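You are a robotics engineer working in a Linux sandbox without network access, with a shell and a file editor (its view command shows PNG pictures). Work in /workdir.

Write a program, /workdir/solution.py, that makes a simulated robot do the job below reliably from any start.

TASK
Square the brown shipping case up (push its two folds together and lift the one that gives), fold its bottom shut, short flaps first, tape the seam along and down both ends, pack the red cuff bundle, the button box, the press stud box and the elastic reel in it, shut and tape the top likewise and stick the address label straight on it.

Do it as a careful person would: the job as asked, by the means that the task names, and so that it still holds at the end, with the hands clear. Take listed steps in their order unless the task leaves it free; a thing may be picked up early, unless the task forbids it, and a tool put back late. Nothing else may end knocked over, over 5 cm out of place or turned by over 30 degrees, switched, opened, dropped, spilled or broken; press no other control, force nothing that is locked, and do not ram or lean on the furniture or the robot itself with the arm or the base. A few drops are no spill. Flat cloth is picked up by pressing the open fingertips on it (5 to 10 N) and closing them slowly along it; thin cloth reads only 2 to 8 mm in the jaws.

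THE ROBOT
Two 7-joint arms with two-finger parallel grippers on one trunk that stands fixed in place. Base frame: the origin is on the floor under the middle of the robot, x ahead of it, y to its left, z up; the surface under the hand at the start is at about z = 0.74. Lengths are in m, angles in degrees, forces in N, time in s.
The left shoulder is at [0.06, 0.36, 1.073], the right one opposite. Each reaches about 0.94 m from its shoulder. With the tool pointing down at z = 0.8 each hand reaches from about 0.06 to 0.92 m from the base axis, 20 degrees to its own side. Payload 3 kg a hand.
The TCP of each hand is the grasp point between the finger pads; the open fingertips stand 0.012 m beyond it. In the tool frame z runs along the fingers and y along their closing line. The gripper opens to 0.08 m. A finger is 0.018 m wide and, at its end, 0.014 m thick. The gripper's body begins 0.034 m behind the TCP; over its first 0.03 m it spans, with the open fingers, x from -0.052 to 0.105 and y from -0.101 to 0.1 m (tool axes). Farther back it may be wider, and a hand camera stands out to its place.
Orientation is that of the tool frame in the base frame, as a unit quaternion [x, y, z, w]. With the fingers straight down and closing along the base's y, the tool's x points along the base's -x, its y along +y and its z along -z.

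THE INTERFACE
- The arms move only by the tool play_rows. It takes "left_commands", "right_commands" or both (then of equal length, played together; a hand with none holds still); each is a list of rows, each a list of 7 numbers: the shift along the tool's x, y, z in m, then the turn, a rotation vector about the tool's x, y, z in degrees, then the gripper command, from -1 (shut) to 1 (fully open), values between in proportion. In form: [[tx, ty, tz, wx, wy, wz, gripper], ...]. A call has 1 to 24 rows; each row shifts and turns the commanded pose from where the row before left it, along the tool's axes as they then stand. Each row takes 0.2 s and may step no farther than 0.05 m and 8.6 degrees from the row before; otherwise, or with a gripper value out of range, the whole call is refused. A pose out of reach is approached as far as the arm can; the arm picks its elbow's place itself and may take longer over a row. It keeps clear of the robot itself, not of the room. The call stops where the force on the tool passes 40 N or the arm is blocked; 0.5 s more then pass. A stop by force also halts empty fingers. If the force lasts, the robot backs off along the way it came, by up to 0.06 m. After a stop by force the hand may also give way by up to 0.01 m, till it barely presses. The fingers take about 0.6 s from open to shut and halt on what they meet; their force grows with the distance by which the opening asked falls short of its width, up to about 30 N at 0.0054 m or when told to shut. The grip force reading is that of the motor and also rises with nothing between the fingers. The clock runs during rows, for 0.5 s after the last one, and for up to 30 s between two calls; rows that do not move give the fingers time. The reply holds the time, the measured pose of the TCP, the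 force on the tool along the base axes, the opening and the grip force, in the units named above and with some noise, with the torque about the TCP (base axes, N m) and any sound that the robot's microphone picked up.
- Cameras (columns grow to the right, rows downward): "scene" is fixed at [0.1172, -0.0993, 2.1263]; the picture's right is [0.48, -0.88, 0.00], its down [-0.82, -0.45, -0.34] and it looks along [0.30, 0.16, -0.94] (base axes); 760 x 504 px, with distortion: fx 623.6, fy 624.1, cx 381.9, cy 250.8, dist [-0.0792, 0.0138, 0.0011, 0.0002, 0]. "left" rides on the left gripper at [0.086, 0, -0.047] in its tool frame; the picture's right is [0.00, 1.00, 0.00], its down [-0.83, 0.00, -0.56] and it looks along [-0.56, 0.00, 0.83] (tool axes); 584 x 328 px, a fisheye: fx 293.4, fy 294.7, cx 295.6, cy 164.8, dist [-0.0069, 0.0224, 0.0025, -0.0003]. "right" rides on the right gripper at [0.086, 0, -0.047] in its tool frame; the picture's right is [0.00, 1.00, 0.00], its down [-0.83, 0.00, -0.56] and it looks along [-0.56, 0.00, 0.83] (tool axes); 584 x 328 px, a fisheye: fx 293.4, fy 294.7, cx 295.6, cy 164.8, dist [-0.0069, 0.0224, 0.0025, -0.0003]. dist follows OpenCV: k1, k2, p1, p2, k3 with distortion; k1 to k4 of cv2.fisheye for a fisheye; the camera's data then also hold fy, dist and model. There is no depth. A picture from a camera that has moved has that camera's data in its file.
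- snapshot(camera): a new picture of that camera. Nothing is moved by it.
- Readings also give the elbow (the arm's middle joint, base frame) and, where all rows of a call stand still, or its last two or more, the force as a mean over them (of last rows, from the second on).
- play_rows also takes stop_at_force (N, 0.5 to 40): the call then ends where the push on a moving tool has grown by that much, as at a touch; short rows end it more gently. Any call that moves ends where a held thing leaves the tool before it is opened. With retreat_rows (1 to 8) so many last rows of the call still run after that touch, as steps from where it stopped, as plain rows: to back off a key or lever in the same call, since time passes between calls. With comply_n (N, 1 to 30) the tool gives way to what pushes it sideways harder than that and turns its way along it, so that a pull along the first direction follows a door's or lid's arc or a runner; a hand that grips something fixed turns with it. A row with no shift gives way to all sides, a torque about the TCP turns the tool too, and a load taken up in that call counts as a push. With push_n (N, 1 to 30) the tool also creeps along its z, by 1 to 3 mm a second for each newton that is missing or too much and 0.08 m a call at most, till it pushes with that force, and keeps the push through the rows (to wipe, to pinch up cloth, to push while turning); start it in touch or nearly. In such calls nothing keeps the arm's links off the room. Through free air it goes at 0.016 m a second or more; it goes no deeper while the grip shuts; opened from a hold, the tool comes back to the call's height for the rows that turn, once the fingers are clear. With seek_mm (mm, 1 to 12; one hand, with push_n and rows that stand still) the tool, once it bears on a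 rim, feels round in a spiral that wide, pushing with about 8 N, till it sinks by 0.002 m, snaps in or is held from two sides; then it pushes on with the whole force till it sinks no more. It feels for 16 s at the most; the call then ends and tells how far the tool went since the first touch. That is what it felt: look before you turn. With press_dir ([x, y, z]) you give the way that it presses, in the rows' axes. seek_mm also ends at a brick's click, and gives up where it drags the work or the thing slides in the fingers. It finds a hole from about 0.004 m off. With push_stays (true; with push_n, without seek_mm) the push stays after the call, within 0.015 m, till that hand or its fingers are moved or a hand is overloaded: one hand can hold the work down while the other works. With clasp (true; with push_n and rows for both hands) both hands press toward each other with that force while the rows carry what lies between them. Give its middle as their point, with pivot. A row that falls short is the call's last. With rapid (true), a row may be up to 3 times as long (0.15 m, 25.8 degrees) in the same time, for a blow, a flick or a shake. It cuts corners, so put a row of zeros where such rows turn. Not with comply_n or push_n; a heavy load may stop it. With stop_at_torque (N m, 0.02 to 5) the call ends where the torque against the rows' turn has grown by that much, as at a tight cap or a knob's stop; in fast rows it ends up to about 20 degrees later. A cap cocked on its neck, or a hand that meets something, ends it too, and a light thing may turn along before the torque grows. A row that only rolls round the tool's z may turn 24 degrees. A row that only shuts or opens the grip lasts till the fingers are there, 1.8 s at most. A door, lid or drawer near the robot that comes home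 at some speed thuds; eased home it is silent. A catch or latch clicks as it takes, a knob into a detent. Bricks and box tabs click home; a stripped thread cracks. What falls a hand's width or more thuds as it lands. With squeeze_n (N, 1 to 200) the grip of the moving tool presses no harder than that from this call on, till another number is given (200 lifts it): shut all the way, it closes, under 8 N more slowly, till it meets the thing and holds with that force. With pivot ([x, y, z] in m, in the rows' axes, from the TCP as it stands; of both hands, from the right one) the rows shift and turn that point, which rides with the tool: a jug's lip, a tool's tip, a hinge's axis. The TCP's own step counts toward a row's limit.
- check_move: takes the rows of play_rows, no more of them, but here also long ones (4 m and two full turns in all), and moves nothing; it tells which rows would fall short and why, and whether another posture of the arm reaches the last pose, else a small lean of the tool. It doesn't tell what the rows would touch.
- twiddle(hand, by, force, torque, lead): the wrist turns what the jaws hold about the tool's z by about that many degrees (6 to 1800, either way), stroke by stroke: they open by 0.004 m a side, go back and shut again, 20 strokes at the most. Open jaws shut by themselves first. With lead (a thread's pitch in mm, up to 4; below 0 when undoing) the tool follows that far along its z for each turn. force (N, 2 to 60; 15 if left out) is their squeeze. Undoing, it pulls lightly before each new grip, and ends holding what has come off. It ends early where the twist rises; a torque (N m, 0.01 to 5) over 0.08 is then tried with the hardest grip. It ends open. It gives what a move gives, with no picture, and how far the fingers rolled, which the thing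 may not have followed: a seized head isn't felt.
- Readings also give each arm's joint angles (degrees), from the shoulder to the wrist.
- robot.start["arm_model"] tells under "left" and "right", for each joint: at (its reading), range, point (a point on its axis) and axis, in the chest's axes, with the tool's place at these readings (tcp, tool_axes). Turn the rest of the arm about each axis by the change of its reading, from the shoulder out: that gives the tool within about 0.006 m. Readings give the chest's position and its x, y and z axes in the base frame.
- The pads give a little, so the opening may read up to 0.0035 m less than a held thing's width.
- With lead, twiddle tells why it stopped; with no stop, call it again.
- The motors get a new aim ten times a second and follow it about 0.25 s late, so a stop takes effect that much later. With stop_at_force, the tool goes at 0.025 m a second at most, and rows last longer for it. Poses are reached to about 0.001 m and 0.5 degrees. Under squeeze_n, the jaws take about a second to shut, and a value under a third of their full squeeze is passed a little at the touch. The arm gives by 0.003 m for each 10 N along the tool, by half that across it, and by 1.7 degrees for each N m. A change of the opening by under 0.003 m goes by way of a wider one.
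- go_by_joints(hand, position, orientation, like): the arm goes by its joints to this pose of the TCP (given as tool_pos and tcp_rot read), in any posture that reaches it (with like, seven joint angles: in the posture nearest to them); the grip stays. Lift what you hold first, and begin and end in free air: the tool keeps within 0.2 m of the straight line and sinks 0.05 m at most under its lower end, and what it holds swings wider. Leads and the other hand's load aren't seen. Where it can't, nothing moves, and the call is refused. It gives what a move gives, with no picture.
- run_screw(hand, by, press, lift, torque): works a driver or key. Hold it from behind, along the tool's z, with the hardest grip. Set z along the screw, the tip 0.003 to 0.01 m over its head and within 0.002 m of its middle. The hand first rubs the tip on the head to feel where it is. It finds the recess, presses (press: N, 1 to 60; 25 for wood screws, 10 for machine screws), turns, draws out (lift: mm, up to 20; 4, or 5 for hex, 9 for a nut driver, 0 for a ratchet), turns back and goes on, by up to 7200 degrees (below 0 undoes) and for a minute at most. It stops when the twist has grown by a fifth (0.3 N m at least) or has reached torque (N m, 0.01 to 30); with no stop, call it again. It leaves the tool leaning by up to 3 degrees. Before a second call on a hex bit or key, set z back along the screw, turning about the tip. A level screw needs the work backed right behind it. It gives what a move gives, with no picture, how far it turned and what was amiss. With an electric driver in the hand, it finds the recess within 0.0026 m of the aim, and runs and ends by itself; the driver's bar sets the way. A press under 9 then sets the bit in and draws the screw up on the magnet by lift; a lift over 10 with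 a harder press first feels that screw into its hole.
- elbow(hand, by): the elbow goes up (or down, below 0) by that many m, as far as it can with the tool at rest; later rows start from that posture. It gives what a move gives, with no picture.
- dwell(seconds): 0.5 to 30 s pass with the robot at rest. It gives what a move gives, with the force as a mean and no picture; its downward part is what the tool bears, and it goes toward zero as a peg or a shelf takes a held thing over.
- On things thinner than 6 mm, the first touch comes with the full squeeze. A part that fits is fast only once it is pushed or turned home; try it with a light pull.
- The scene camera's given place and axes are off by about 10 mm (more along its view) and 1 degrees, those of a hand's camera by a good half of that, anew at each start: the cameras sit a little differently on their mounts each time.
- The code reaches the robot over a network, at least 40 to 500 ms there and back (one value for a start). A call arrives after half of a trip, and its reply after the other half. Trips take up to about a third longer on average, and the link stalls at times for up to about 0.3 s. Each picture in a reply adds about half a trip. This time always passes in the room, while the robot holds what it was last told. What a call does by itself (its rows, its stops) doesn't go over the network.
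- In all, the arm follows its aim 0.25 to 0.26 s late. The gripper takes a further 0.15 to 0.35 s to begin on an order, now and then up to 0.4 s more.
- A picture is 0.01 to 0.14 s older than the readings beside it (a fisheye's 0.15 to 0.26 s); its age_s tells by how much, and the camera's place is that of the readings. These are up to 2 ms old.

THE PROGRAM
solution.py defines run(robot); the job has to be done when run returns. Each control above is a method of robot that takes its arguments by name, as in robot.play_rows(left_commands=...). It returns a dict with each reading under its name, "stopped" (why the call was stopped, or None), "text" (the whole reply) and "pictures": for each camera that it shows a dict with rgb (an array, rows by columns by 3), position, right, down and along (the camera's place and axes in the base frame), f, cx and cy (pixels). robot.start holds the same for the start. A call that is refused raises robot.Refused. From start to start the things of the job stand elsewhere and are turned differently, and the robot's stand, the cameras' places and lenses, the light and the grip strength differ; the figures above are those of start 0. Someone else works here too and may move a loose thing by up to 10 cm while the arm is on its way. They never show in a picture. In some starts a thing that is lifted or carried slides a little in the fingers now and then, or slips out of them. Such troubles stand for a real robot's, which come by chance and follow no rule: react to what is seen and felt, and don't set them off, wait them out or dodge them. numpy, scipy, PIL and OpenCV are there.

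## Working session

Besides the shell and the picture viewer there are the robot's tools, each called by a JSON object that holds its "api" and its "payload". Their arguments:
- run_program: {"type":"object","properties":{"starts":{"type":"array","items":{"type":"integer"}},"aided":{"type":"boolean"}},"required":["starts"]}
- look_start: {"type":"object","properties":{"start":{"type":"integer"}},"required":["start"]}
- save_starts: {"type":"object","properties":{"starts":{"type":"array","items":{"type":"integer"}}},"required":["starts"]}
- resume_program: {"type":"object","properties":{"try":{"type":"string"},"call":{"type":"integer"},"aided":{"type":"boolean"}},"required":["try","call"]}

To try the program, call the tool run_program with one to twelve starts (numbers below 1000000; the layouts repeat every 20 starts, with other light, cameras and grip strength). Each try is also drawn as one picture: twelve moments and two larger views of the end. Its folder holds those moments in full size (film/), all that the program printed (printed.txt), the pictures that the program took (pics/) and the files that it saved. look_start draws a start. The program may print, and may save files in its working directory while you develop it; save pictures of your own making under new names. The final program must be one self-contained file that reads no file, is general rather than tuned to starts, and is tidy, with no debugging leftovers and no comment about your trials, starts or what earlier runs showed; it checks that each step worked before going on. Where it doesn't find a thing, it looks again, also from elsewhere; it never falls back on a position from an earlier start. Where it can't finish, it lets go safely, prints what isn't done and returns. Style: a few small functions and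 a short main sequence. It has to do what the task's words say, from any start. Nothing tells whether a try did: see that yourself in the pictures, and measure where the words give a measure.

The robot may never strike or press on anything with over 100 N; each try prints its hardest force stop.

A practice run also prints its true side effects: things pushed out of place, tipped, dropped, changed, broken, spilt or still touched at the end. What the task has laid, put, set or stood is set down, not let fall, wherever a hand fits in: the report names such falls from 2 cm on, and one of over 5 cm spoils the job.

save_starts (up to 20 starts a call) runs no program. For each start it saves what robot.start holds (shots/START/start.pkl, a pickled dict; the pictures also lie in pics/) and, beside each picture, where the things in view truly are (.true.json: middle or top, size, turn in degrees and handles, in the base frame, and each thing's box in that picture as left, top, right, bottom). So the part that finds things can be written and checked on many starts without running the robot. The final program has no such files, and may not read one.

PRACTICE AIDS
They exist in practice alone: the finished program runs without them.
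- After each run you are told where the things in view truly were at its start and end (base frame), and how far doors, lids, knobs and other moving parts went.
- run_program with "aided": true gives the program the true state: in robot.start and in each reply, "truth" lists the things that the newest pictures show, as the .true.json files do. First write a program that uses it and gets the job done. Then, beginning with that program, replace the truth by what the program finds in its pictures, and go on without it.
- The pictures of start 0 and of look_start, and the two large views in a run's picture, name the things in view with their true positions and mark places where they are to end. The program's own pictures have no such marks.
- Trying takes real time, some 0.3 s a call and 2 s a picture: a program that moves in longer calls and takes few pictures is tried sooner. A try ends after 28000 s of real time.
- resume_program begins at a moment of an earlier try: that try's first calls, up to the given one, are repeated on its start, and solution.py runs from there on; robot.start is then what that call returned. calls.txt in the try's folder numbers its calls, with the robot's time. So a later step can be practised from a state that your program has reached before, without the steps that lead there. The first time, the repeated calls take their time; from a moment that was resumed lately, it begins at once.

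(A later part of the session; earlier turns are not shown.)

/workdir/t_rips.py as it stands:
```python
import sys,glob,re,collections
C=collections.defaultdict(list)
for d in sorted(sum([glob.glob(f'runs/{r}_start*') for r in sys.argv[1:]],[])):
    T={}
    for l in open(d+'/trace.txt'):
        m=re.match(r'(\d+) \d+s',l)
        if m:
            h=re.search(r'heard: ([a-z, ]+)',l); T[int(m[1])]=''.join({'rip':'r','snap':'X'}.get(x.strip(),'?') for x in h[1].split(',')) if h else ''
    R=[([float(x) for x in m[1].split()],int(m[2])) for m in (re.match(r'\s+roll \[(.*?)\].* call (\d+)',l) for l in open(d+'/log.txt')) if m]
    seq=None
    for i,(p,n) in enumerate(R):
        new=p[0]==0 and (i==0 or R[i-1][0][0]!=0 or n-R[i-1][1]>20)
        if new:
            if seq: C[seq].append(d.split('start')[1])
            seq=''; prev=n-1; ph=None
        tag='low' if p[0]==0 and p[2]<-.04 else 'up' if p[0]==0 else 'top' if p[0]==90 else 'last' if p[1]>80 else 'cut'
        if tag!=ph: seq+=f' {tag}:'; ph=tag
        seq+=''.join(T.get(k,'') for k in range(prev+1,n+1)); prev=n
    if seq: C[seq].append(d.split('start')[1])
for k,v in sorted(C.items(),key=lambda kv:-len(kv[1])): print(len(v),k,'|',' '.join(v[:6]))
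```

{"api": "run_program", "payload": {"starts": [160,161,162,163,164,165,166,167,168,169,170,171]}}

```text
start 160: the program ran to its end; ended at 1382 s after 646 calls; force stops 0; side effects: none; picture: runs/059_start160/film.png
truly, at the start (base frame, m): brown shipping case middle [0.533, 0.014, 0.742], turned -86.0 degrees; red cuff bundle middle [0.605, 0.292, 0.762], turned -173.0 degrees; brown shipping case inside top [0.488, 0.01, 0.818], turned -86.0 degrees; button box middle [0.593, 0.42, 0.762], turned -89.0 degrees; press stud box middle [0.509, 0.412, 0.764], turned -81.0 degrees; elastic reel middle [0.52, 0.277, 0.766], turned -175.0 degrees; address label middle [0.751, -0.3, 0.815], turned -90.0 degrees; brown shipping case back wall middle [0.543, -0.136, 0.751], turned to 178.0 degrees (shut 90.0, open 0.0); brown shipping case back bottom flap middle [0.454, -0.142, 0.751], turned to 0.0 degrees (shut 90.0, open 0.0); grey trims tray middle [0.558, 0.346, 0.748], turned -175.0 degrees; brown shipping case back top flap middle [0.632, -0.13, 0.751], turned to 0.0 degrees (shut 90.0, open 0.0); brown shipping case front bottom flap middle [0.444, 0.007, 0.742], turned to 0.0 degrees (shut 90.0, open 0.0); brown shipping case left wall middle [0.53, 0.049, 0.748], turned to 2.0 degrees (shut 90.0, open 0.0); brown shipping case front top flap middle [0.621, 0.02, 0.742], turned to 0.0 degrees (shut 90.0, open 0.0); brown shipping case left bottom flap middle [0.445, 0.043, 0.748], turned to 0.0 degrees (shut 90.0, open 0.0); brown shipping case left top flap middle [0.615, 0.055, 0.748], turned to 0.0 degrees (shut 90.0, open 0.0)
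truly, at the end (base frame, m): brown shipping case middle [0.565, 0.149, 0.792], turned 15.0 degrees; address label middle [0.578, 0.111, 0.845], turned -75.0 degrees; red tape gun middle [0.545, -0.475, 0.769], turned 3.0 degrees; grey trims tray middle [0.558, 0.346, 0.748], turned -175.0 degrees
truly, parts that move: brown shipping case back wall turns from 90 (shut) to 0 (open) degrees: 178 at the start, 45 to 178 on the way, 90.1 at the end; brown shipping case back bottom flap turns from 90 (shut) to 0 (open) degrees: 0 at the start, -104.5 to 90.3 on the way, 90 at the end; brown shipping case back top flap turns from 90 (shut) to 0 (open) degrees: 0 at the start, -116.6 to 90.3 on the way, 89.8 at the end; brown shipping case front bottom flap turns from 90 (shut) to 0 (open) degrees: 0 at the start, -102.8 to 90.3 on the way, 90 at the end; brown shipping case left wall turns from 90 (shut) to 0 (open) degrees: 2 at the start, 2 to 135 on the way, 89.9 at the end; brown shipping case front top flap turns from 90 (shut) to 0 (open) degrees: 0 at the start, -115.5 to 90.3 on the way, 90.2 at the end; brown shipping case left bottom flap turns from 90 (shut) to 0 (open) degrees: 0 at the start, 0 to 139 on the way, 89.7 at the end; brown shipping case left top flap turns from 90 (shut) to 0 (open) degrees: 0 at the start, -111.5 to 136.4 on the way, 89.9 at the end
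Trying to tape the bottom: the tape did not start
The case is packed, taped and labelled.

start 161: the program ran to its end; ended at 1258 s after 597 calls; force stops 1, the hardest at 40 N; side effects: none; picture: runs/059_start161/film.png
truly, at the start (base frame, m): brown shipping case middle [0.525, 0.005, 0.742], turned -76.0 degrees; red cuff bundle middle [0.641, 0.262, 0.762], turned -172.0 degrees; brown shipping case inside top [0.482, -0.005, 0.818], turned -76.0 degrees; button box middle [0.628, 0.39, 0.762], turned -88.0 degrees; press stud box middle [0.544, 0.381, 0.764], turned -80.0 degrees; elastic reel middle [0.556, 0.247, 0.766], turned -174.0 degrees; address label middle [0.794, -0.236, 0.815], turned -77.0 degrees; brown shipping case back wall middle [0.561, -0.14, 0.751], turned to 178.0 degrees (shut 90.0, open 0.0); brown shipping case back bottom flap middle [0.474, -0.162, 0.751], turned to 0.0 degrees (shut 90.0, open 0.0); brown shipping case back top flap middle [0.647, -0.119, 0.751], turned to 0.0 degrees (shut 90.0, open 0.0); brown shipping case front bottom flap middle [0.439, -0.016, 0.742], turned to 0.0 degrees (shut 90.0, open 0.0); brown shipping case front top flap middle [0.611, 0.026, 0.742], turned to 0.0 degrees (shut 90.0, open 0.0); brown shipping case left wall middle [0.517, 0.039, 0.748], turned to 2.0 degrees (shut 90.0, open 0.0); brown shipping case left bottom flap middle [0.434, 0.019, 0.748], turned to 0.0 degrees (shut 90.0, open 0.0); brown shipping case left top flap middle [0.599, 0.06, 0.748], turned to 0.0 degrees (shut 90.0, open 0.0); grey trims tray middle [0.593, 0.316, 0.748], turned -174.0 degrees
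truly, at the end (base frame, m): brown shipping case middle [0.577, 0.112, 0.792], turned 15.0 degrees; address label middle [0.591, 0.073, 0.845], turned -75.0 degrees; red tape gun middle [0.567, -0.439, 0.769], turned 23.0 degrees
truly, parts that move: brown shipping case back wall turns from 90 (shut) to 0 (open) degrees: 178 at the start, 49.2 to 178 on the way, 90.1 at the end; brown shipping case back bottom flap turns from 90 (shut) to 0 (open) degrees: 0 at the start, -104 to 90.3 on the way, 90 at the end; brown shipping case back top flap turns from 90 (shut) to 0 (open) degrees: 0 at the start, -115 to 90.3 on the way, 89.9 at the end; brown shipping case front bottom flap turns from 90 (shut) to 0 (open) degrees: 0 at the start, -104.9 to 90.3 on the way, 90 at the end; brown shipping case front top flap turns from 90 (shut) to 0 (open) degrees: 0 at the start, -115.9 to 90.3 on the way, 90.2 at the end; brown shipping case left wall turns from 90 (shut) to 0 (open) degrees: 2 at the start, 2 to 130.8 on the way, 89.9 at the end; brown shipping case left bottom flap turns from 90 (shut) to 0 (open) degrees: 0 at the start, 0 to 137.7 on the way, 89.7 at the end; brown shipping case left top flap turns from 90 (shut) to 0 (open) degrees: 0 at the start, -110.9 to 136.4 on the way, 89.9 at the end
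The case is packed, taped and labelled.

start 162: the program ran to its end; ended at 1465 s after 592 calls; force stops 0; side effects: none; picture: runs/059_start162/film.png
truly, at the start (base frame, m): brown shipping case middle [0.454, 0.087, 0.742], turned -54.0 degrees; red cuff bundle middle [0.48, 0.381, 0.762], turned 73.0 degrees; brown shipping case inside top [0.418, 0.061, 0.818], turned -54.0 degrees; button box middle [0.602, 0.34, 0.762], turned 157.0 degrees; press stud box middle [0.629, 0.421, 0.764], turned 165.0 degrees; elastic reel middle [0.501, 0.465, 0.766], turned 71.0 degrees; address label middle [0.713, -0.165, 0.815], turned -55.0 degrees; brown shipping case back bottom flap middle [0.47, -0.086, 0.751], turned to 0.0 degrees (shut 90.0, open 0.0); brown shipping case back wall middle [0.542, -0.034, 0.751], turned to 178.0 degrees (shut 90.0, open 0.0); brown shipping case back top flap middle [0.614, 0.018, 0.751], turned to 0.0 degrees (shut 90.0, open 0.0); brown shipping case front bottom flap middle [0.382, 0.035, 0.742], turned to 0.0 degrees (shut 90.0, open 0.0); brown shipping case left bottom flap middle [0.365, 0.066, 0.748], turned to 0.0 degrees (shut 90.0, open 0.0); brown shipping case left wall middle [0.433, 0.116, 0.748], turned to 2.0 degrees (shut 90.0, open 0.0); brown shipping case front top flap middle [0.526, 0.139, 0.742], turned to 0.0 degrees (shut 90.0, open 0.0); brown shipping case left top flap middle [0.502, 0.165, 0.748], turned to 0.0 degrees (shut 90.0, open 0.0); grey trims tray middle [0.549, 0.402, 0.748], turned 71.0 degrees
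truly, at the end (base frame, m): brown shipping case middle [0.526, 0.079, 0.792], turned 15.0 degrees; address label middle [0.547, 0.042, 0.845], turned -75.0 degrees; red tape gun middle [0.528, -0.356, 0.769], turned 6.0 degrees; grey trims tray middle [0.549, 0.402, 0.748], turned 71.0 degrees
truly, parts that move: brown shipping case back bottom flap turns from 90 (shut) to 0 (open) degrees: 0 at the start, -102.9 to 90.3 on the way, 90 at the end; brown shipping case back wall turns from 90 (shut) to 0 (open) degrees: 178 at the start, 45 to 178 on the way, 90.2 at the end; brown shipping case back top flap turns from 90 (shut) to 0 (open) degrees: 0 at the start, -116.8 to 90.3 on the way, 89.8 at the end; brown shipping case front bottom flap turns from 90 (shut) to 0 (open) degrees: 0 at the start, -106.7 to 90.3 on the way, 90 at the end; brown shipping case left bottom flap turns from 90 (shut) to 0 (open) degrees: 0 at the start, 0 to 140.9 on the way, 89.7 at the end; brown shipping case left wall turns from 90 (shut) to 0 (open) degrees: 2 at the start, 2 to 135 on the way, 89.8 at the end; brown shipping case front top flap turns from 90 (shut) to 0 (open) degrees: 0 at the start, -114.9 to 90.3 on the way, 90.2 at the end; brown shipping case left top flap turns from 90 (shut) to 0 (open) degrees: 0 at the start, -111 to 136.3 on the way, 89.9 at the end
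The case is packed, taped and labelled.

start 163: the program ran to its end; ended at 1289 s after 608 calls; force stops 0; side effects: none; picture: runs/059_start163/film.png
truly, at the start (base frame, m): brown shipping case middle [0.508, -0.087, 0.742], turned -72.0 degrees; red cuff bundle middle [0.684, 0.283, 0.762], turned -161.0 degrees; brown shipping case inside top [0.465, -0.1, 0.818], turned -72.0 degrees; button box middle [0.647, 0.406, 0.762], turned -77.0 degrees; press stud box middle [0.566, 0.382, 0.764], turned -69.0 degrees; elastic reel middle [0.603, 0.252, 0.766], turned -163.0 degrees; address label middle [0.853, -0.254, 0.815], turned -96.0 degrees; brown shipping case back wall middle [0.554, -0.229, 0.751], turned to 178.0 degrees (shut 90.0, open 0.0); brown shipping case back top flap middle [0.638, -0.202, 0.751], turned to 0.0 degrees (shut 90.0, open 0.0); brown shipping case back bottom flap middle [0.469, -0.256, 0.751], turned to 0.0 degrees (shut 90.0, open 0.0); brown shipping case front top flap middle [0.592, -0.059, 0.742], turned to 0.0 degrees (shut 90.0, open 0.0); brown shipping case left wall middle [0.497, -0.053, 0.748], turned to 2.0 degrees (shut 90.0, open 0.0); brown shipping case front bottom flap middle [0.423, -0.114, 0.742], turned to 0.0 degrees (shut 90.0, open 0.0); red tape gun middle [0.591, -0.441, 0.769], turned 9.0 degrees; brown shipping case left top flap middle [0.578, -0.027, 0.748], turned to 0.0 degrees (shut 90.0, open 0.0); grey trims tray middle [0.627, 0.327, 0.748], turned -163.0 degrees
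truly, at the end (base frame, m): brown shipping case middle [0.617, -0.036, 0.792], turned -165.0 degrees; address label middle [0.589, 0.071, 0.845], turned -75.0 degrees; red tape gun middle [0.59, -0.449, 0.769], turned 12.0 degrees
truly, parts that move: brown shipping case back wall turns from 90 (shut) to 0 (open) degrees: 178 at the start, 52.8 to 178 on the way, 90.1 at the end; brown shipping case back top flap turns from 90 (shut) to 0 (open) degrees: 0 at the start, -114.7 to 90.3 on the way, 90.1 at the end; brown shipping case back bottom flap turns from 90 (shut) to 0 (open) degrees: 0 at the start, -101.8 to 90.3 on the way, 90 at the end; brown shipping case front top flap turns from 90 (shut) to 0 (open) degrees: 0 at the start, -114.6 to 90.3 on the way, 90.1 at the end; brown shipping case left wall turns from 90 (shut) to 0 (open) degrees: 2 at the start, 2 to 127.2 on the way, 89.9 at the end; brown shipping case front bottom flap turns from 90 (shut) to 0 (open) degrees: 0 at the start, -106.4 to 90.3 on the way, 90 at the end; brown shipping case left top flap turns from 90 (shut) to 0 (open) degrees: 0 at the start, -110.7 to 136.5 on the way, 89.8 at the end; brown shipping case left bottom flap turns from 90 (shut) to 0 (open) degrees: 0 at the start, 0 to 140.5 on the way, 89.7 at the end
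Trying to open the case and stand it up: the fold did not give
The case is packed, taped and labelled.

start 164: the program ran to its end; ended at 1311 s after 610 calls; force stops 0; side effects: none; picture: runs/059_start164/film.png
truly, at the start (base frame, m): brown shipping case middle [0.559, -0.027, 0.742], turned -106.0 degrees; red cuff bundle middle [0.593, 0.218, 0.762], turned 156.0 degrees; brown shipping case inside top [0.516, -0.014, 0.818], turned -106.0 degrees; button box middle [0.65, 0.332, 0.762], turned -120.0 degrees; press stud box middle [0.574, 0.37, 0.764], turned -112.0 degrees; elastic reel middle [0.513, 0.25, 0.766], turned 154.0 degrees; address label middle [0.716, -0.27, 0.815], turned -69.0 degrees; brown shipping case back wall middle [0.517, -0.171, 0.751], turned to 178.0 degrees (shut 90.0, open 0.0); brown shipping case back bottom flap middle [0.431, -0.146, 0.751], turned to 0.0 degrees (shut 90.0, open 0.0); brown shipping case back top flap middle [0.602, -0.196, 0.751], turned to 0.0 degrees (shut 90.0, open 0.0); brown shipping case left wall middle [0.568, 0.007, 0.748], turned to 2.0 degrees (shut 90.0, open 0.0); brown shipping case front bottom flap middle [0.473, -0.002, 0.742], turned to 0.0 degrees (shut 90.0, open 0.0); brown shipping case front top flap middle [0.644, -0.052, 0.742], turned to 0.0 degrees (shut 90.0, open 0.0); brown shipping case left bottom flap middle [0.487, 0.031, 0.748], turned to 0.0 degrees (shut 90.0, open 0.0); brown shipping case left top flap middle [0.65, -0.017, 0.748], turned to 0.0 degrees (shut 90.0, open 0.0); label feeder middle [0.74, -0.26, 0.777], turned -69.0 degrees
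truly, at the end (base frame, m): brown shipping case middle [0.566, -0.141, 0.792], turned -165.0 degrees; address label middle [0.538, -0.031, 0.845], turned -75.0 degrees; red tape gun middle [0.515, -0.462, 0.769], turned 0.0 degrees
truly, parts that move: brown shipping case back wall turns from 90 (shut) to 0 (open) degrees: 178 at the start, 50.9 to 178 on the way, 90.1 at the end; brown shipping case back bottom flap turns from 90 (shut) to 0 (open) degrees: 0 at the start, -102.6 to 90.3 on the way, 90 at the end; brown shipping case back top flap turns from 90 (shut) to 0 (open) degrees: 0 at the start, -118 to 90.3 on the way, 90.1 at the end; brown shipping case left wall turns from 90 (shut) to 0 (open) degrees: 2 at the start, 2 to 129.1 on the way, 89.9 at the end; brown shipping case front bottom flap turns from 90 (shut) to 0 (open) degrees: 0 at the start, -105.6 to 90.3 on the way, 90 at the end; brown shipping case front top flap turns from 90 (shut) to 0 (open) degrees: 0 at the start, -117.3 to 90.3 on the way, 90.1 at the end; brown shipping case left bottom flap turns from 90 (shut) to 0 (open) degrees: 0 at the start, 0 to 141.4 on the way, 89.7 at the end; brown shipping case left top flap turns from 90 (shut) to 0 (open) degrees: 0 at the start, -111.7 to 136.4 on the way, 89.8 at the end
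Trying to open the top: a flap slipped from under the fingers
The case is packed, taped and labelled.

start 165: the program ran to its end; ended at 1381 s after 597 calls; force stops 1, the hardest at 40 N; side effects: none; picture: runs/059_start165/film.png
truly, at the start (base frame, m): brown shipping case middle [0.459, -0.061, 0.742], turned -95.0 degrees; red cuff bundle middle [0.417, 0.316, 0.762], turned -4.0 degrees; brown shipping case inside top [0.414, -0.058, 0.818], turned -95.0 degrees; button box middle [0.403, 0.189, 0.762], turned 80.0 degrees; press stud box middle [0.488, 0.18, 0.764], turned 88.0 degrees; elastic reel middle [0.503, 0.314, 0.766], turned -6.0 degrees; address label middle [0.744, -0.197, 0.815], turned -90.0 degrees; label feeder middle [0.77, -0.197, 0.777], turned -90.0 degrees; brown shipping case back top flap middle [0.535, -0.218, 0.751], turned to 0.0 degrees (shut 90.0, open 0.0); brown shipping case front top flap middle [0.547, -0.068, 0.742], turned to 0.0 degrees (shut 90.0, open 0.0); brown shipping case left top flap middle [0.546, -0.033, 0.748], turned to 0.0 degrees (shut 90.0, open 0.0); brown shipping case back wall middle [0.446, -0.211, 0.751], turned to 178.0 degrees (shut 90.0, open 0.0); shipping case leaflet middle [0.774, 0.164, 0.873], turned -82.0 degrees; red tape gun middle [0.535, -0.403, 0.769], turned -6.0 degrees; grey trims tray middle [0.453, 0.254, 0.748], turned -6.0 degrees; brown shipping case left wall middle [0.461, -0.026, 0.748], turned to 2.0 degrees (shut 90.0, open 0.0)
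truly, at the end (base frame, m): brown shipping case middle [0.566, -0.132, 0.792], turned -165.0 degrees; address label middle [0.544, -0.019, 0.845], turned -74.0 degrees; red tape gun middle [0.535, -0.41, 0.769], turned -5.0 degrees
truly, parts that move: brown shipping case back top flap turns from 90 (shut) to 0 (open) degrees: 0 at the start, -115.9 to 90.3 on the way, 90.2 at the end; brown shipping case front top flap turns from 90 (shut) to 0 (open) degrees: 0 at the start, -116 to 90.3 on the way, 90.1 at the end; brown shipping case left top flap turns from 90 (shut) to 0 (open) degrees: 0 at the start, -110.9 to 136.3 on the way, 89.9 at the end; brown shipping case back wall turns from 90 (shut) to 0 (open) degrees: 178 at the start, 52.1 to 178 on the way, 90.2 at the end; brown shipping case left wall turns from 90 (shut) to 0 (open) degrees: 2 at the start, 2 to 127.9 on the way, 89.8 at the end; brown shipping case back bottom flap turns from 90 (shut) to 0 (open) degrees: 0 at the start, -103.4 to 90.3 on the way, 90 at the end; brown shipping case front bottom flap turns from 90 (shut) to 0 (open) degrees: 0 at the start, -105.4 to 90.3 on the way, 90 at the end; brown shipping case left bottom flap turns from 90 (shut) to 0 (open) degrees: 0 at the start, 0 to 141 on the way, 89.7 at the end
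The case is packed, taped and labelled.

start 166: the program ran to its end; ended at 1317 s after 635 calls; force stops 0; side effects: none; picture: runs/059_start166/film.png
truly, at the start (base frame, m): brown shipping case middle [0.48, 0.116, 0.742], turned -92.0 degrees; red cuff bundle middle [0.576, 0.482, 0.762], turned -53.0 degrees; brown shipping case inside top [0.435, 0.117, 0.818], turned -92.0 degrees; button box middle [0.472, 0.408, 0.762], turned 31.0 degrees; press stud box middle [0.521, 0.339, 0.764], turned 39.0 degrees; elastic reel middle [0.632, 0.416, 0.766], turned -55.0 degrees; address label middle [0.807, -0.216, 0.815], turned -89.0 degrees; grey trims tray middle [0.553, 0.414, 0.748], turned -55.0 degrees; brown shipping case back top flap middle [0.563, -0.037, 0.751], turned to 0.0 degrees (shut 90.0, open 0.0); shipping case leaflet middle [0.881, 0.095, 0.873], turned -95.0 degrees; brown shipping case front top flap middle [0.569, 0.112, 0.742], turned to 0.0 degrees (shut 90.0, open 0.0); brown shipping case back wall middle [0.474, -0.034, 0.751], turned to 178.0 degrees (shut 90.0, open 0.0); brown shipping case left top flap middle [0.566, 0.148, 0.748], turned to 0.0 degrees (shut 90.0, open 0.0); brown shipping case left wall middle [0.481, 0.151, 0.748], turned to 2.0 degrees (shut 90.0, open 0.0); label feeder middle [0.833, -0.215, 0.777], turned -89.0 degrees; brown shipping case back bottom flap middle [0.385, -0.031, 0.751], turned to 0.0 degrees (shut 90.0, open 0.0)
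truly, at the end (base frame, m): brown shipping case middle [0.568, 0.144, 0.792], turned 15.0 degrees; address label middle [0.584, 0.107, 0.845], turned -75.0 degrees; red tape gun middle [0.558, -0.394, 0.769], turned 25.0 degrees; grey trims tray middle [0.553, 0.414, 0.748], turned -55.0 degrees
truly, parts that move: brown shipping case back top flap turns from 90 (shut) to 0 (open) degrees: 0 at the start, -119.6 to 90.3 on the way, 89.8 at the end; brown shipping case front top flap turns from 90 (shut) to 0 (open) degrees: 0 at the start, -112.4 to 90.3 on the way, 90.1 at the end; brown shipping case back wall turns from 90 (shut) to 0 (open) degrees: 178 at the start, 45 to 178 on the way, 90.1 at the end; brown shipping case left top flap turns from 90 (shut) to 0 (open) degrees: 0 at the start, -110.4 to 136.4 on the way, 89.8 at the end; brown shipping case left wall turns from 90 (shut) to 0 (open) degrees: 2 at the start, 2 to 135 on the way, 89.9 at the end; brown shipping case back bottom flap turns from 90 (shut) to 0 (open) degrees: 0 at the start, -104.2 to 90.3 on the way, 90 at the end; brown shipping case front bottom flap turns from 90 (shut) to 0 (open) degrees: 0 at the start, -104.1 to 90.3 on the way, 90 at the end; brown shipping case left bottom flap turns from 90 (shut) to 0 (open) degrees: 0 at the start, 0 to 140.1 on the way, 89.7 at the end
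Trying to tape the top: the tape gun slipped from the fingers
Trying to tape the top: stopped (right hand): the held thing left the tool; the commanded pose is now the measured one
The case is packed, taped and labelled.

start 167: the program ran to its end; ended at 1519 s after 673 calls; force stops 0; side effects: none; picture: runs/059_start167/film.png
truly, at the start (base frame, m): brown shipping case middle [0.504, -0.179, 0.742], turned -78.0 degrees; red cuff bundle middle [0.62, 0.134, 0.762], turned -101.0 degrees; brown shipping case inside top [0.461, -0.189, 0.818], turned -78.0 degrees; button box middle [0.495, 0.162, 0.762], turned -17.0 degrees; press stud box middle [0.476, 0.08, 0.764], turned -9.0 degrees; elastic reel middle [0.607, 0.048, 0.766], turned -103.0 degrees; address label middle [0.788, -0.35, 0.815], turned -97.0 degrees; brown shipping case back bottom flap middle [0.45, -0.345, 0.751], turned to 0.0 degrees (shut 90.0, open 0.0); brown shipping case back wall middle [0.537, -0.326, 0.751], turned to 178.0 degrees (shut 90.0, open 0.0); brown shipping case front bottom flap middle [0.418, -0.199, 0.742], turned to 0.0 degrees (shut 90.0, open 0.0); brown shipping case left bottom flap middle [0.414, -0.163, 0.748], turned to 0.0 degrees (shut 90.0, open 0.0); brown shipping case left wall middle [0.497, -0.145, 0.748], turned to 2.0 degrees (shut 90.0, open 0.0); grey trims tray middle [0.554, 0.106, 0.748], turned -103.0 degrees; brown shipping case back top flap middle [0.623, -0.307, 0.751], turned to 0.0 degrees (shut 90.0, open 0.0); brown shipping case front top flap middle [0.591, -0.16, 0.742], turned to 0.0 degrees (shut 90.0, open 0.0); brown shipping case left top flap middle [0.58, -0.127, 0.748], turned to 0.0 degrees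 (shut 90.0, open 0.0)
truly, at the end (base frame, m): brown shipping case middle [0.65, -0.24, 0.792], turned -142.0 degrees; address label middle [0.582, -0.147, 0.845], turned -52.0 degrees; red tape gun middle [0.606, -0.561, 0.769], turned 13.0 degrees; brown shipping case right top flap middle [0.544, -0.225, 0.839], turned to 89.8 degrees (shut 90.0, open 0.0); brown shipping case right wall middle [0.514, -0.248, 0.792], turned to 89.9 degrees (shut 90.0, open 0.0)
truly, parts that move: brown shipping case back bottom flap turns from 90 (shut) to 0 (open) degrees: 0 at the start, -102.1 to 90.3 on the way, 90 at the end; brown shipping case back wall turns from 90 (shut) to 0 (open) degrees: 178 at the start, 45 to 178 on the way, 90.1 at the end; brown shipping case front bottom flap turns from 90 (shut) to 0 (open) degrees: 0 at the start, -105.3 to 90.3 on the way, 90 at the end; brown shipping case left bottom flap turns from 90 (shut) to 0 (open) degrees: 0 at the start, 0 to 139.3 on the way, 89.7 at the end; brown shipping case left wall turns from 90 (shut) to 0 (open) degrees: 2 at the start, 2 to 135 on the way, 89.9 at the end; brown shipping case back top flap turns from 90 (shut) to 0 (open) degrees: 0 at the start, -113.1 to 90.3 on the way, 90.1 at the end; brown shipping case front top flap turns from 90 (shut) to 0 (open) degrees: 0 at the start, -117.5 to 90.3 on the way, 90.1 at the end; brown shipping case left top flap turns from 90 (shut) to 0 (open) degrees: 0 at the start, -110.4 to 136.5 on the way, 89.8 at the end
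Trying to pack the press stud box: stopped in row 8 (left hand): the held thing left the tool; the commanded pose is now the measured one
Trying to pack the press stud box: the fingers came down on something
The case is packed, taped and labelled.

start 168: the program ran to its end; ended at 1521 s after 757 calls; force stops 0; side effects: none; picture: runs/059_start168/film.png
truly, at the start (base frame, m): brown shipping case middle [0.577, 0.064, 0.742], turned -65.0 degrees; red cuff bundle middle [0.553, 0.466, 0.762], turned 49.0 degrees; brown shipping case inside top [0.537, 0.044, 0.818], turned -65.0 degrees; button box middle [0.647, 0.378, 0.762], turned 133.0 degrees; press stud box middle [0.705, 0.44, 0.764], turned 141.0 degrees; elastic reel middle [0.607, 0.533, 0.766], turned 47.0 degrees; address label middle [0.833, -0.115, 0.815], turned -101.0 degrees; grey trims tray middle [0.624, 0.457, 0.748], turned 47.0 degrees; brown shipping case front bottom flap middle [0.497, 0.026, 0.742], turned to 0.0 degrees (shut 90.0, open 0.0); brown shipping case left bottom flap middle [0.485, 0.059, 0.748], turned to 0.0 degrees (shut 90.0, open 0.0); brown shipping case back bottom flap middle [0.561, -0.11, 0.751], turned to 0.0 degrees (shut 90.0, open 0.0); brown shipping case left wall middle [0.562, 0.095, 0.748], turned to 2.0 degrees (shut 90.0, open 0.0); brown shipping case back wall middle [0.641, -0.072, 0.751], turned to 178.0 degrees (shut 90.0, open 0.0); brown shipping case left top flap middle [0.639, 0.132, 0.748], turned to 0.0 degrees (shut 90.0, open 0.0); brown shipping case front top flap middle [0.657, 0.102, 0.742], turned to 0.0 degrees (shut 90.0, open 0.0); brown shipping case back top flap middle [0.721, -0.034, 0.751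], turned to 0.0 degrees (shut 90.0, open 0.0)
truly, at the end (base frame, m): brown shipping case middle [0.582, 0.144, 0.792], turned 15.0 degrees; address label middle [0.606, 0.108, 0.845], turned -75.0 degrees; grey trims tray middle [0.624, 0.457, 0.748], turned 47.0 degrees
truly, parts that move: brown shipping case front bottom flap turns from 90 (shut) to 0 (open) degrees: 0 at the start, -103.5 to 90.3 on the way, 90 at the end; brown shipping case left bottom flap turns from 90 (shut) to 0 (open) degrees: 0 at the start, 0 to 141.6 on the way, 89.7 at the end; brown shipping case back bottom flap turns from 90 (shut) to 0 (open) degrees: 0 at the start, -104.7 to 90.3 on the way, 90 at the end; brown shipping case left wall turns from 90 (shut) to 0 (open) degrees: 2 at the start, 2 to 135 on the way, 89.9 at the end; brown shipping case back wall turns from 90 (shut) to 0 (open) degrees: 178 at the start, 45 to 178 on the way, 90.1 at the end; brown shipping case left top flap turns from 90 (shut) to 0 (open) degrees: 0 at the start, -111.2 to 136.3 on the way, 89.9 at the end; brown shipping case front top flap turns from 90 (shut) to 0 (open) degrees: 0 at the start, -114.8 to 90.3 on the way, 90.2 at the end; brown shipping case back top flap turns from 90 (shut) to 0 (open) degrees: 0 at the start, -116 to 90.3 on the way, 89.9 at the end
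Trying to tape the bottom: stopped in row 8 (right hand): the held thing left the tool; the commanded pose is now the measured one
Trying to tape the top: stopped in row 11 (right hand): the held thing left the tool; the commanded pose is now the measured one
Trying to tape the top: stopped in row 1 (right hand): the held thing left the tool; the commanded pose is now the measured one
The case is packed, taped and labelled.

start 169: the program ran to its end; ended at 1377 s after 581 calls; force stops 0; side effects: none; picture: runs/059_start169/film.png
truly, at the start (base frame, m): brown shipping case middle [0.586, 0.205, 0.742], turned -87.0 degrees; red cuff bundle middle [0.454, 0.423, 0.762], turned 112.0 degrees; brown shipping case inside top [0.541, 0.203, 0.818], turned -87.0 degrees; button box middle [0.574, 0.467, 0.762], turned -164.0 degrees; press stud box middle [0.545, 0.546, 0.764], turned -156.0 degrees; elastic reel middle [0.418, 0.501, 0.766], turned 110.0 degrees; address label middle [0.764, -0.12, 0.815], turned -86.0 degrees; grey trims tray middle [0.494, 0.482, 0.748], turned 110.0 degrees; brown shipping case back bottom flap middle [0.505, 0.051, 0.751], turned to 0.0 degrees (shut 90.0, open 0.0); brown shipping case back wall middle [0.593, 0.055, 0.751], turned to 178.0 degrees (shut 90.0, open 0.0); brown shipping case front bottom flap middle [0.497, 0.201, 0.742], turned to 0.0 degrees (shut 90.0, open 0.0); brown shipping case left bottom flap middle [0.499, 0.236, 0.748], turned to 0.0 degrees (shut 90.0, open 0.0); brown shipping case left wall middle [0.584, 0.24, 0.748], turned to 2.0 degrees (shut 90.0, open 0.0); brown shipping case back top flap middle [0.682, 0.06, 0.751], turned to 0.0 degrees (shut 90.0,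 open 0.0); brown shipping case front top flap middle [0.675, 0.209, 0.742], turned to 0.0 degrees (shut 90.0, open 0.0); brown shipping case left top flap middle [0.669, 0.244, 0.748], turned to 0.0 degrees (shut 90.0, open 0.0)
truly, at the end (base frame, m): brown shipping case middle [0.566, 0.13, 0.792], turned 15.0 degrees; address label middle [0.584, 0.094, 0.845], turned -75.0 degrees; grey trims tray middle [0.494, 0.482, 0.748], turned 110.0 degrees; red tape gun middle [0.549, -0.329, 0.769], turned -3.0 degrees
truly, parts that move: brown shipping case back bottom flap turns from 90 (shut) to 0 (open) degrees: 0 at the start, -103 to 90.3 on the way, 90 at the end; brown shipping case back wall turns from 90 (shut) to 0 (open) degrees: 178 at the start, 45 to 178 on the way, 90.1 at the end; brown shipping case front bottom flap turns from 90 (shut) to 0 (open) degrees: 0 at the start, -105.2 to 90.3 on the way, 90 at the end; brown shipping case left bottom flap turns from 90 (shut) to 0 (open) degrees: 0 at the start, 0 to 140.3 on the way, 89.7 at the end; brown shipping case left wall turns from 90 (shut) to 0 (open) degrees: 2 at the start, 2 to 135 on the way, 89.9 at the end; brown shipping case back top flap turns from 90 (shut) to 0 (open) degrees: 0 at the start, -115.4 to 90.3 on the way, 89.8 at the end; brown shipping case front top flap turns from 90 (shut) to 0 (open) degrees: 0 at the start, -116.6 to 90.3 on the way, 90.2 at the end; brown shipping case left top flap turns from 90 (shut) to 0 (open) degrees: 0 at the start, -110.8 to 136.4 on the way, 89.9 at the end
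The case is packed, taped and labelled.

start 170: the program ran to its end; ended at 1331 s after 584 calls; force stops 0; side effects: none; picture: runs/059_start170/film.png
truly, at the start (base frame, m): brown shipping case middle [0.432, -0.054, 0.742], turned -67.0 degrees; red cuff bundle middle [0.519, 0.288, 0.762], turned -114.0 degrees; brown shipping case inside top [0.391, -0.071, 0.818], turned -67.0 degrees; button box middle [0.404, 0.344, 0.762], turned -30.0 degrees; press stud box middle [0.367, 0.267, 0.764], turned -22.0 degrees; elastic reel middle [0.488, 0.208, 0.766], turned -116.0 degrees; address label middle [0.702, -0.321, 0.815], turned -95.0 degrees; grey trims tray middle [0.449, 0.276, 0.748], turned -116.0 degrees; brown shipping case back top flap middle [0.572, -0.157, 0.751], turned to 0.0 degrees (shut 90.0, open 0.0); brown shipping case back wall middle [0.49, -0.192, 0.751], turned to 178.0 degrees (shut 90.0, open 0.0); brown shipping case front top flap middle [0.513, -0.019, 0.742], turned to 0.0 degrees (shut 90.0, open 0.0); brown shipping case back bottom flap middle [0.409, -0.226, 0.751], turned to 0.0 degrees (shut 90.0, open 0.0); brown shipping case left top flap middle [0.496, 0.012, 0.748], turned to 0.0 degrees (shut 90.0, open 0.0); brown shipping case left wall middle [0.418, -0.021, 0.748], turned to 2.0 degrees (shut 90.0, open 0.0); brown shipping case front bottom flap middle [0.35, -0.088, 0.742], turned to 0.0 degrees (shut 90.0, open 0.0); brown shipping case left bottom flap middle [0.34, -0.055, 0.748], turned to 0.0 degrees (shut 90.0, open 0.0)
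truly, at the end (base frame, m): brown shipping case middle [0.553, -0.097, 0.792], turned -165.0 degrees; address label middle [0.524, 0.015, 0.845], turned -74.0 degrees; red tape gun middle [0.483, -0.514, 0.769], turned 5.0 degrees
truly, parts that move: brown shipping case back top flap turns from 90 (shut) to 0 (open) degrees: 0 at the start, -114.6 to 90.3 on the way, 90.1 at the end; brown shipping case back wall turns from 90 (shut) to 0 (open) degrees: 178 at the start, 45 to 178 on the way, 90.1 at the end; brown shipping case front top flap turns from 90 (shut) to 0 (open) degrees: 0 at the start, -117.6 to 90.3 on the way, 90.1 at the end; brown shipping case back bottom flap turns from 90 (shut) to 0 (open) degrees: 0 at the start, -101.9 to 90.3 on the way, 90 at the end; brown shipping case left top flap turns from 90 (shut) to 0 (open) degrees: 0 at the start, -112.5 to 136.4 on the way, 89.8 at the end; brown shipping case left wall turns from 90 (shut) to 0 (open) degrees: 2 at the start, 2 to 135 on the way, 89.9 at the end; brown shipping case front bottom flap turns from 90 (shut) to 0 (open) degrees: 0 at the start, -106.5 to 90.3 on the way, 90 at the end; brown shipping case left bottom flap turns from 90 (shut) to 0 (open) degrees: 0 at the start, 0 to 141 on the way, 89.7 at the end
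The case is packed, taped and labelled.

start 171: the program ran to its end; ended at 1383 s after 582 calls; force stops 0; side effects: none; picture: runs/059_start171/film.png
truly, at the start (base frame, m): brown shipping case middle [0.567, -0.063, 0.742], turned -104.0 degrees; red cuff bundle middle [0.58, 0.327, 0.762], turned -37.0 degrees; brown shipping case inside top [0.523, -0.052, 0.818], turned -104.0 degrees; button box middle [0.5, 0.227, 0.762], turned 47.0 degrees; press stud box middle [0.566, 0.174, 0.764], turned 55.0 degrees; elastic reel middle [0.651, 0.279, 0.766], turned -39.0 degrees; address label middle [0.808, -0.303, 0.815], turned -85.0 degrees; grey trims tray middle [0.576, 0.256, 0.748], turned -39.0 degrees; brown shipping case back wall middle [0.53, -0.209, 0.751], turned to 178.0 degrees (shut 90.0, open 0.0); brown shipping case back bottom flap middle [0.444, -0.187, 0.751], turned to 0.0 degrees (shut 90.0, open 0.0); brown shipping case back top flap middle [0.617, -0.23, 0.751], turned to 0.0 degrees (shut 90.0, open 0.0); brown shipping case front bottom flap middle [0.48, -0.042, 0.742], turned to 0.0 degrees (shut 90.0, open 0.0); brown shipping case left wall middle [0.575, -0.029, 0.748], turned to 2.0 degrees (shut 90.0, open 0.0); brown shipping case left bottom flap middle [0.493, -0.009, 0.748], turned to 0.0 degrees (shut 90.0, open 0.0); brown shipping case front top flap middle [0.653, -0.085, 0.742], turned to 0.0 degrees (shut 90.0, open 0.0); red tape gun middle [0.572, -0.458, 0.769], turned 8.0 degrees
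truly, at the end (base frame, m): brown shipping case middle [0.578, -0.118, 0.792], turned -165.0 degrees; address label middle [0.558, -0.008, 0.845], turned -75.0 degrees; red tape gun middle [0.57, -0.464, 0.769], turned 9.0 degrees
truly, parts that move: brown shipping case back wall turns from 90 (shut) to 0 (open) degrees: 178 at the start, 45 to 178 on the way, 90.1 at the end; brown shipping case back bottom flap turns from 90 (shut) to 0 (open) degrees: 0 at the start, -103.6 to 90.3 on the way, 90 at the end; brown shipping case back top flap turns from 90 (shut) to 0 (open) degrees: 0 at the start, -116 to 90.3 on the way, 90.1 at the end; brown shipping case front bottom flap turns from 90 (shut) to 0 (open) degrees: 0 at the start, -105.1 to 90.3 on the way, 90 at the end; brown shipping case left wall turns from 90 (shut) to 0 (open) degrees: 2 at the start, 2 to 135 on the way, 89.9 at the end; brown shipping case left bottom flap turns from 90 (shut) to 0 (open) degrees: 0 at the start, 0 to 140.1 on the way, 89.7 at the end; brown shipping case front top flap turns from 90 (shut) to 0 (open) degrees: 0 at the start, -117.3 to 90.3 on the way, 90.1 at the end; brown shipping case left top flap turns from 90 (shut) to 0 (open) degrees: 0 at the start, -109.9 to 136.4 on the way, 89.8 at the end
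The case is packed, taped and labelled.
```

```bash
cd /workdir
rm -rf src_059; cp -r src src_059; cat t_ends.py; python t_ends.py 059; python t_rips.py 059 | cut -c1-200
```

```text
import sys,re,glob,json,pickle
src=''.join(open(f).read() for f in sorted(glob.glob('/workdir/src/*.py')) if 'z_dev' not in f); exec(src)
from PIL import Image,ImageDraw
rows=[]
for d in sorted(glob.glob(f'runs/{sys.argv[1]}_start*')):
    if len(sys.argv)>2 and d[-2:] not in sys.argv[2:]: continue
    tiles=[];case=None
    for l in open(d+'/log.txt'):
        if l.startswith('#'): step=int(l.split()[0][1:]); side=0
        if l.startswith('  case ['): case=spot(*map(float,re.search(r'\[(.*?)\]',l)[1].split()))
        if 'end view' in l:
            tile=np.zeros((110,100,3),np.uint8)
            if l.startswith('  end view'):
                n=int(l.split()[-1]); import pic; J=pic.load(pic.pics(d)[n])
                v=View(J,'right',.05); top=INVERTED if step==3 else UPRIGHT
                z,y=np.mgrid[-.03:.08:.001,-.05:.05:.001]; P=np.dstack([.1135+np.minimum(z,0),y,top-np.maximum(z,0)])
                tile=v.sample(v.rgb,put(case@turn(UP,side),P)); tile=np.uint8(np.clip(tile*(150/np.median(tile[...,0])),0,255))
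            im=Image.fromarray(tile).resize((100,110)); ImageDraw.Draw(im).text((0,0),f"{d[-2:]}#{step}{'L' if side==0 else 'F'}"); tiles.append(np.array(im)); side+=180
    if tiles: rows.append(np.hstack(tiles+[np.zeros((110,100,3),np.uint8)]*(4-len(tiles))))
while len(rows)%3: rows.append(rows[0]*0)
Image.fromarray(np.vstack([np.hstack(rows[i:i+3]) for i in range(0,len(rows),3)])).save('/tmp/m.png')
9  low:r up:r top:rrrrrrrr last:rrXr cut:rX | 160 161 162 164 165 166
8  low:r up:r top:rrrrrrrr last:rr cut:X | 160 161 162 163 166 167
4  low:r up:r top:rrrrrrrr last:rr cut: | 164 165 169 171
2  low:r up:r top:rrrrrrrr last:rrXr cut:X | 163 167
1  low: | 160
1  low:r up:r top:rrrrrrrr last:rrXr cut:Xr | 170
```

```bash
cd /workdir; for s in 161 165; do echo == $s; grep -n "stopped" runs/059_start$s/trace.txt | grep -v "changed" | cut -c1-330; done; for s in 160 163 164 166 167 168; do echo == $s; grep "TROUBLE\|^#" runs/059_start$s/log.txt | grep -B1 TROUBLE | cut -c1-250; done
```

```text
== 161
729:555 1176s jaws:525<shut:531 r [ 0.756 -0.244  0.846] F[-0.3 -1.   4. ] T0.14 g0.0005 m25 stopped in row 1 (right hand): the force on the tool passed its limit at 40 N (the readings are from after the stop); the commanded pose is now the me
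== 165
746:555 1293s jaws:525<shut:531 r [ 0.706 -0.197  0.846] F[ 2.1 -2.   4.8] T0.26 g0.0005 m23 stopped in row 2 (right hand): the force on the tool passed its limit at 40 N (the readings are from after the stop); the commanded pose is now the me
== 160
#3 tape the bottom (call 129, t 310)
TROUBLE Trying to tape the bottom: the tape did not start ['tape:1507', 'tape_seam:1532', 'first_end:1579'] call 192
== 163
#0 open the case and stand it up (call 0, t 0)
TROUBLE Trying to open the case and stand it up: the fold did not give ['raise_case:1301', 'open_case:1256'] call 40
== 164
#5 open the top (call 267, t 568)
TROUBLE Trying to open the top: a flap slipped from under the fingers ['open_top:1400', 'spread:1364', 'hold_flaps:1351', 'check:26'] call 301
== 166
#11 tape the top (call 397, t 903)
TROUBLE Trying to tape the top: the tape gun slipped from the fingers ['tape:1507', 'tape_seam:1528', 'take_gun:1449', 'check:26'] call 436
TROUBLE Trying to tape the top: stopped (right hand): the held thing left the tool; the commanded pose is now the measured one ['recover:1779', 'spy_find:1869', 'find_case:1053', 'swing:582', 'by_joints:574', 'check:26'] call 437
== 167
#8 pack the press stud box (call 369, t 850)
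TROUBLE Trying to pack the press stud box: stopped in row 8 (left hand): the held thing left the tool; the commanded pose is now the measured one ['pack:1682', 'pick:1659', 'go:518', 'move:514'] call 378
TROUBLE Trying to pack the press stud box: the fingers came down on something ['pack:1682', 'pick:1657'] call 409
== 168
#3 tape the bottom (call 129, t 310)
TROUBLE Trying to tape the bottom: stopped in row 8 (right hand): the held thing left the tool; the commanded pose is now the measured one ['tape:1507', 'tape_seam:1528', 'take_gun:1448', 'go:518', 'move:514'] call 168
--
#11 tape the top (call 462, t 1027)
TROUBLE Trying to tape the top: stopped in row 11 (right hand): the held thing left the tool; the commanded pose is now the measured one ['tape:1507', 'tape_seam:1528', 'take_gun:1448', 'go:518', 'move:514'] call 501
TROUBLE Trying to tape the top: stopped in row 1 (right hand): the held thing left the tool; the commanded pose is now the measured one ['tape:1507', 'tape_seam:1539', 'put_gun_back:1458', 'go:518', 'move:514'] call 614
```

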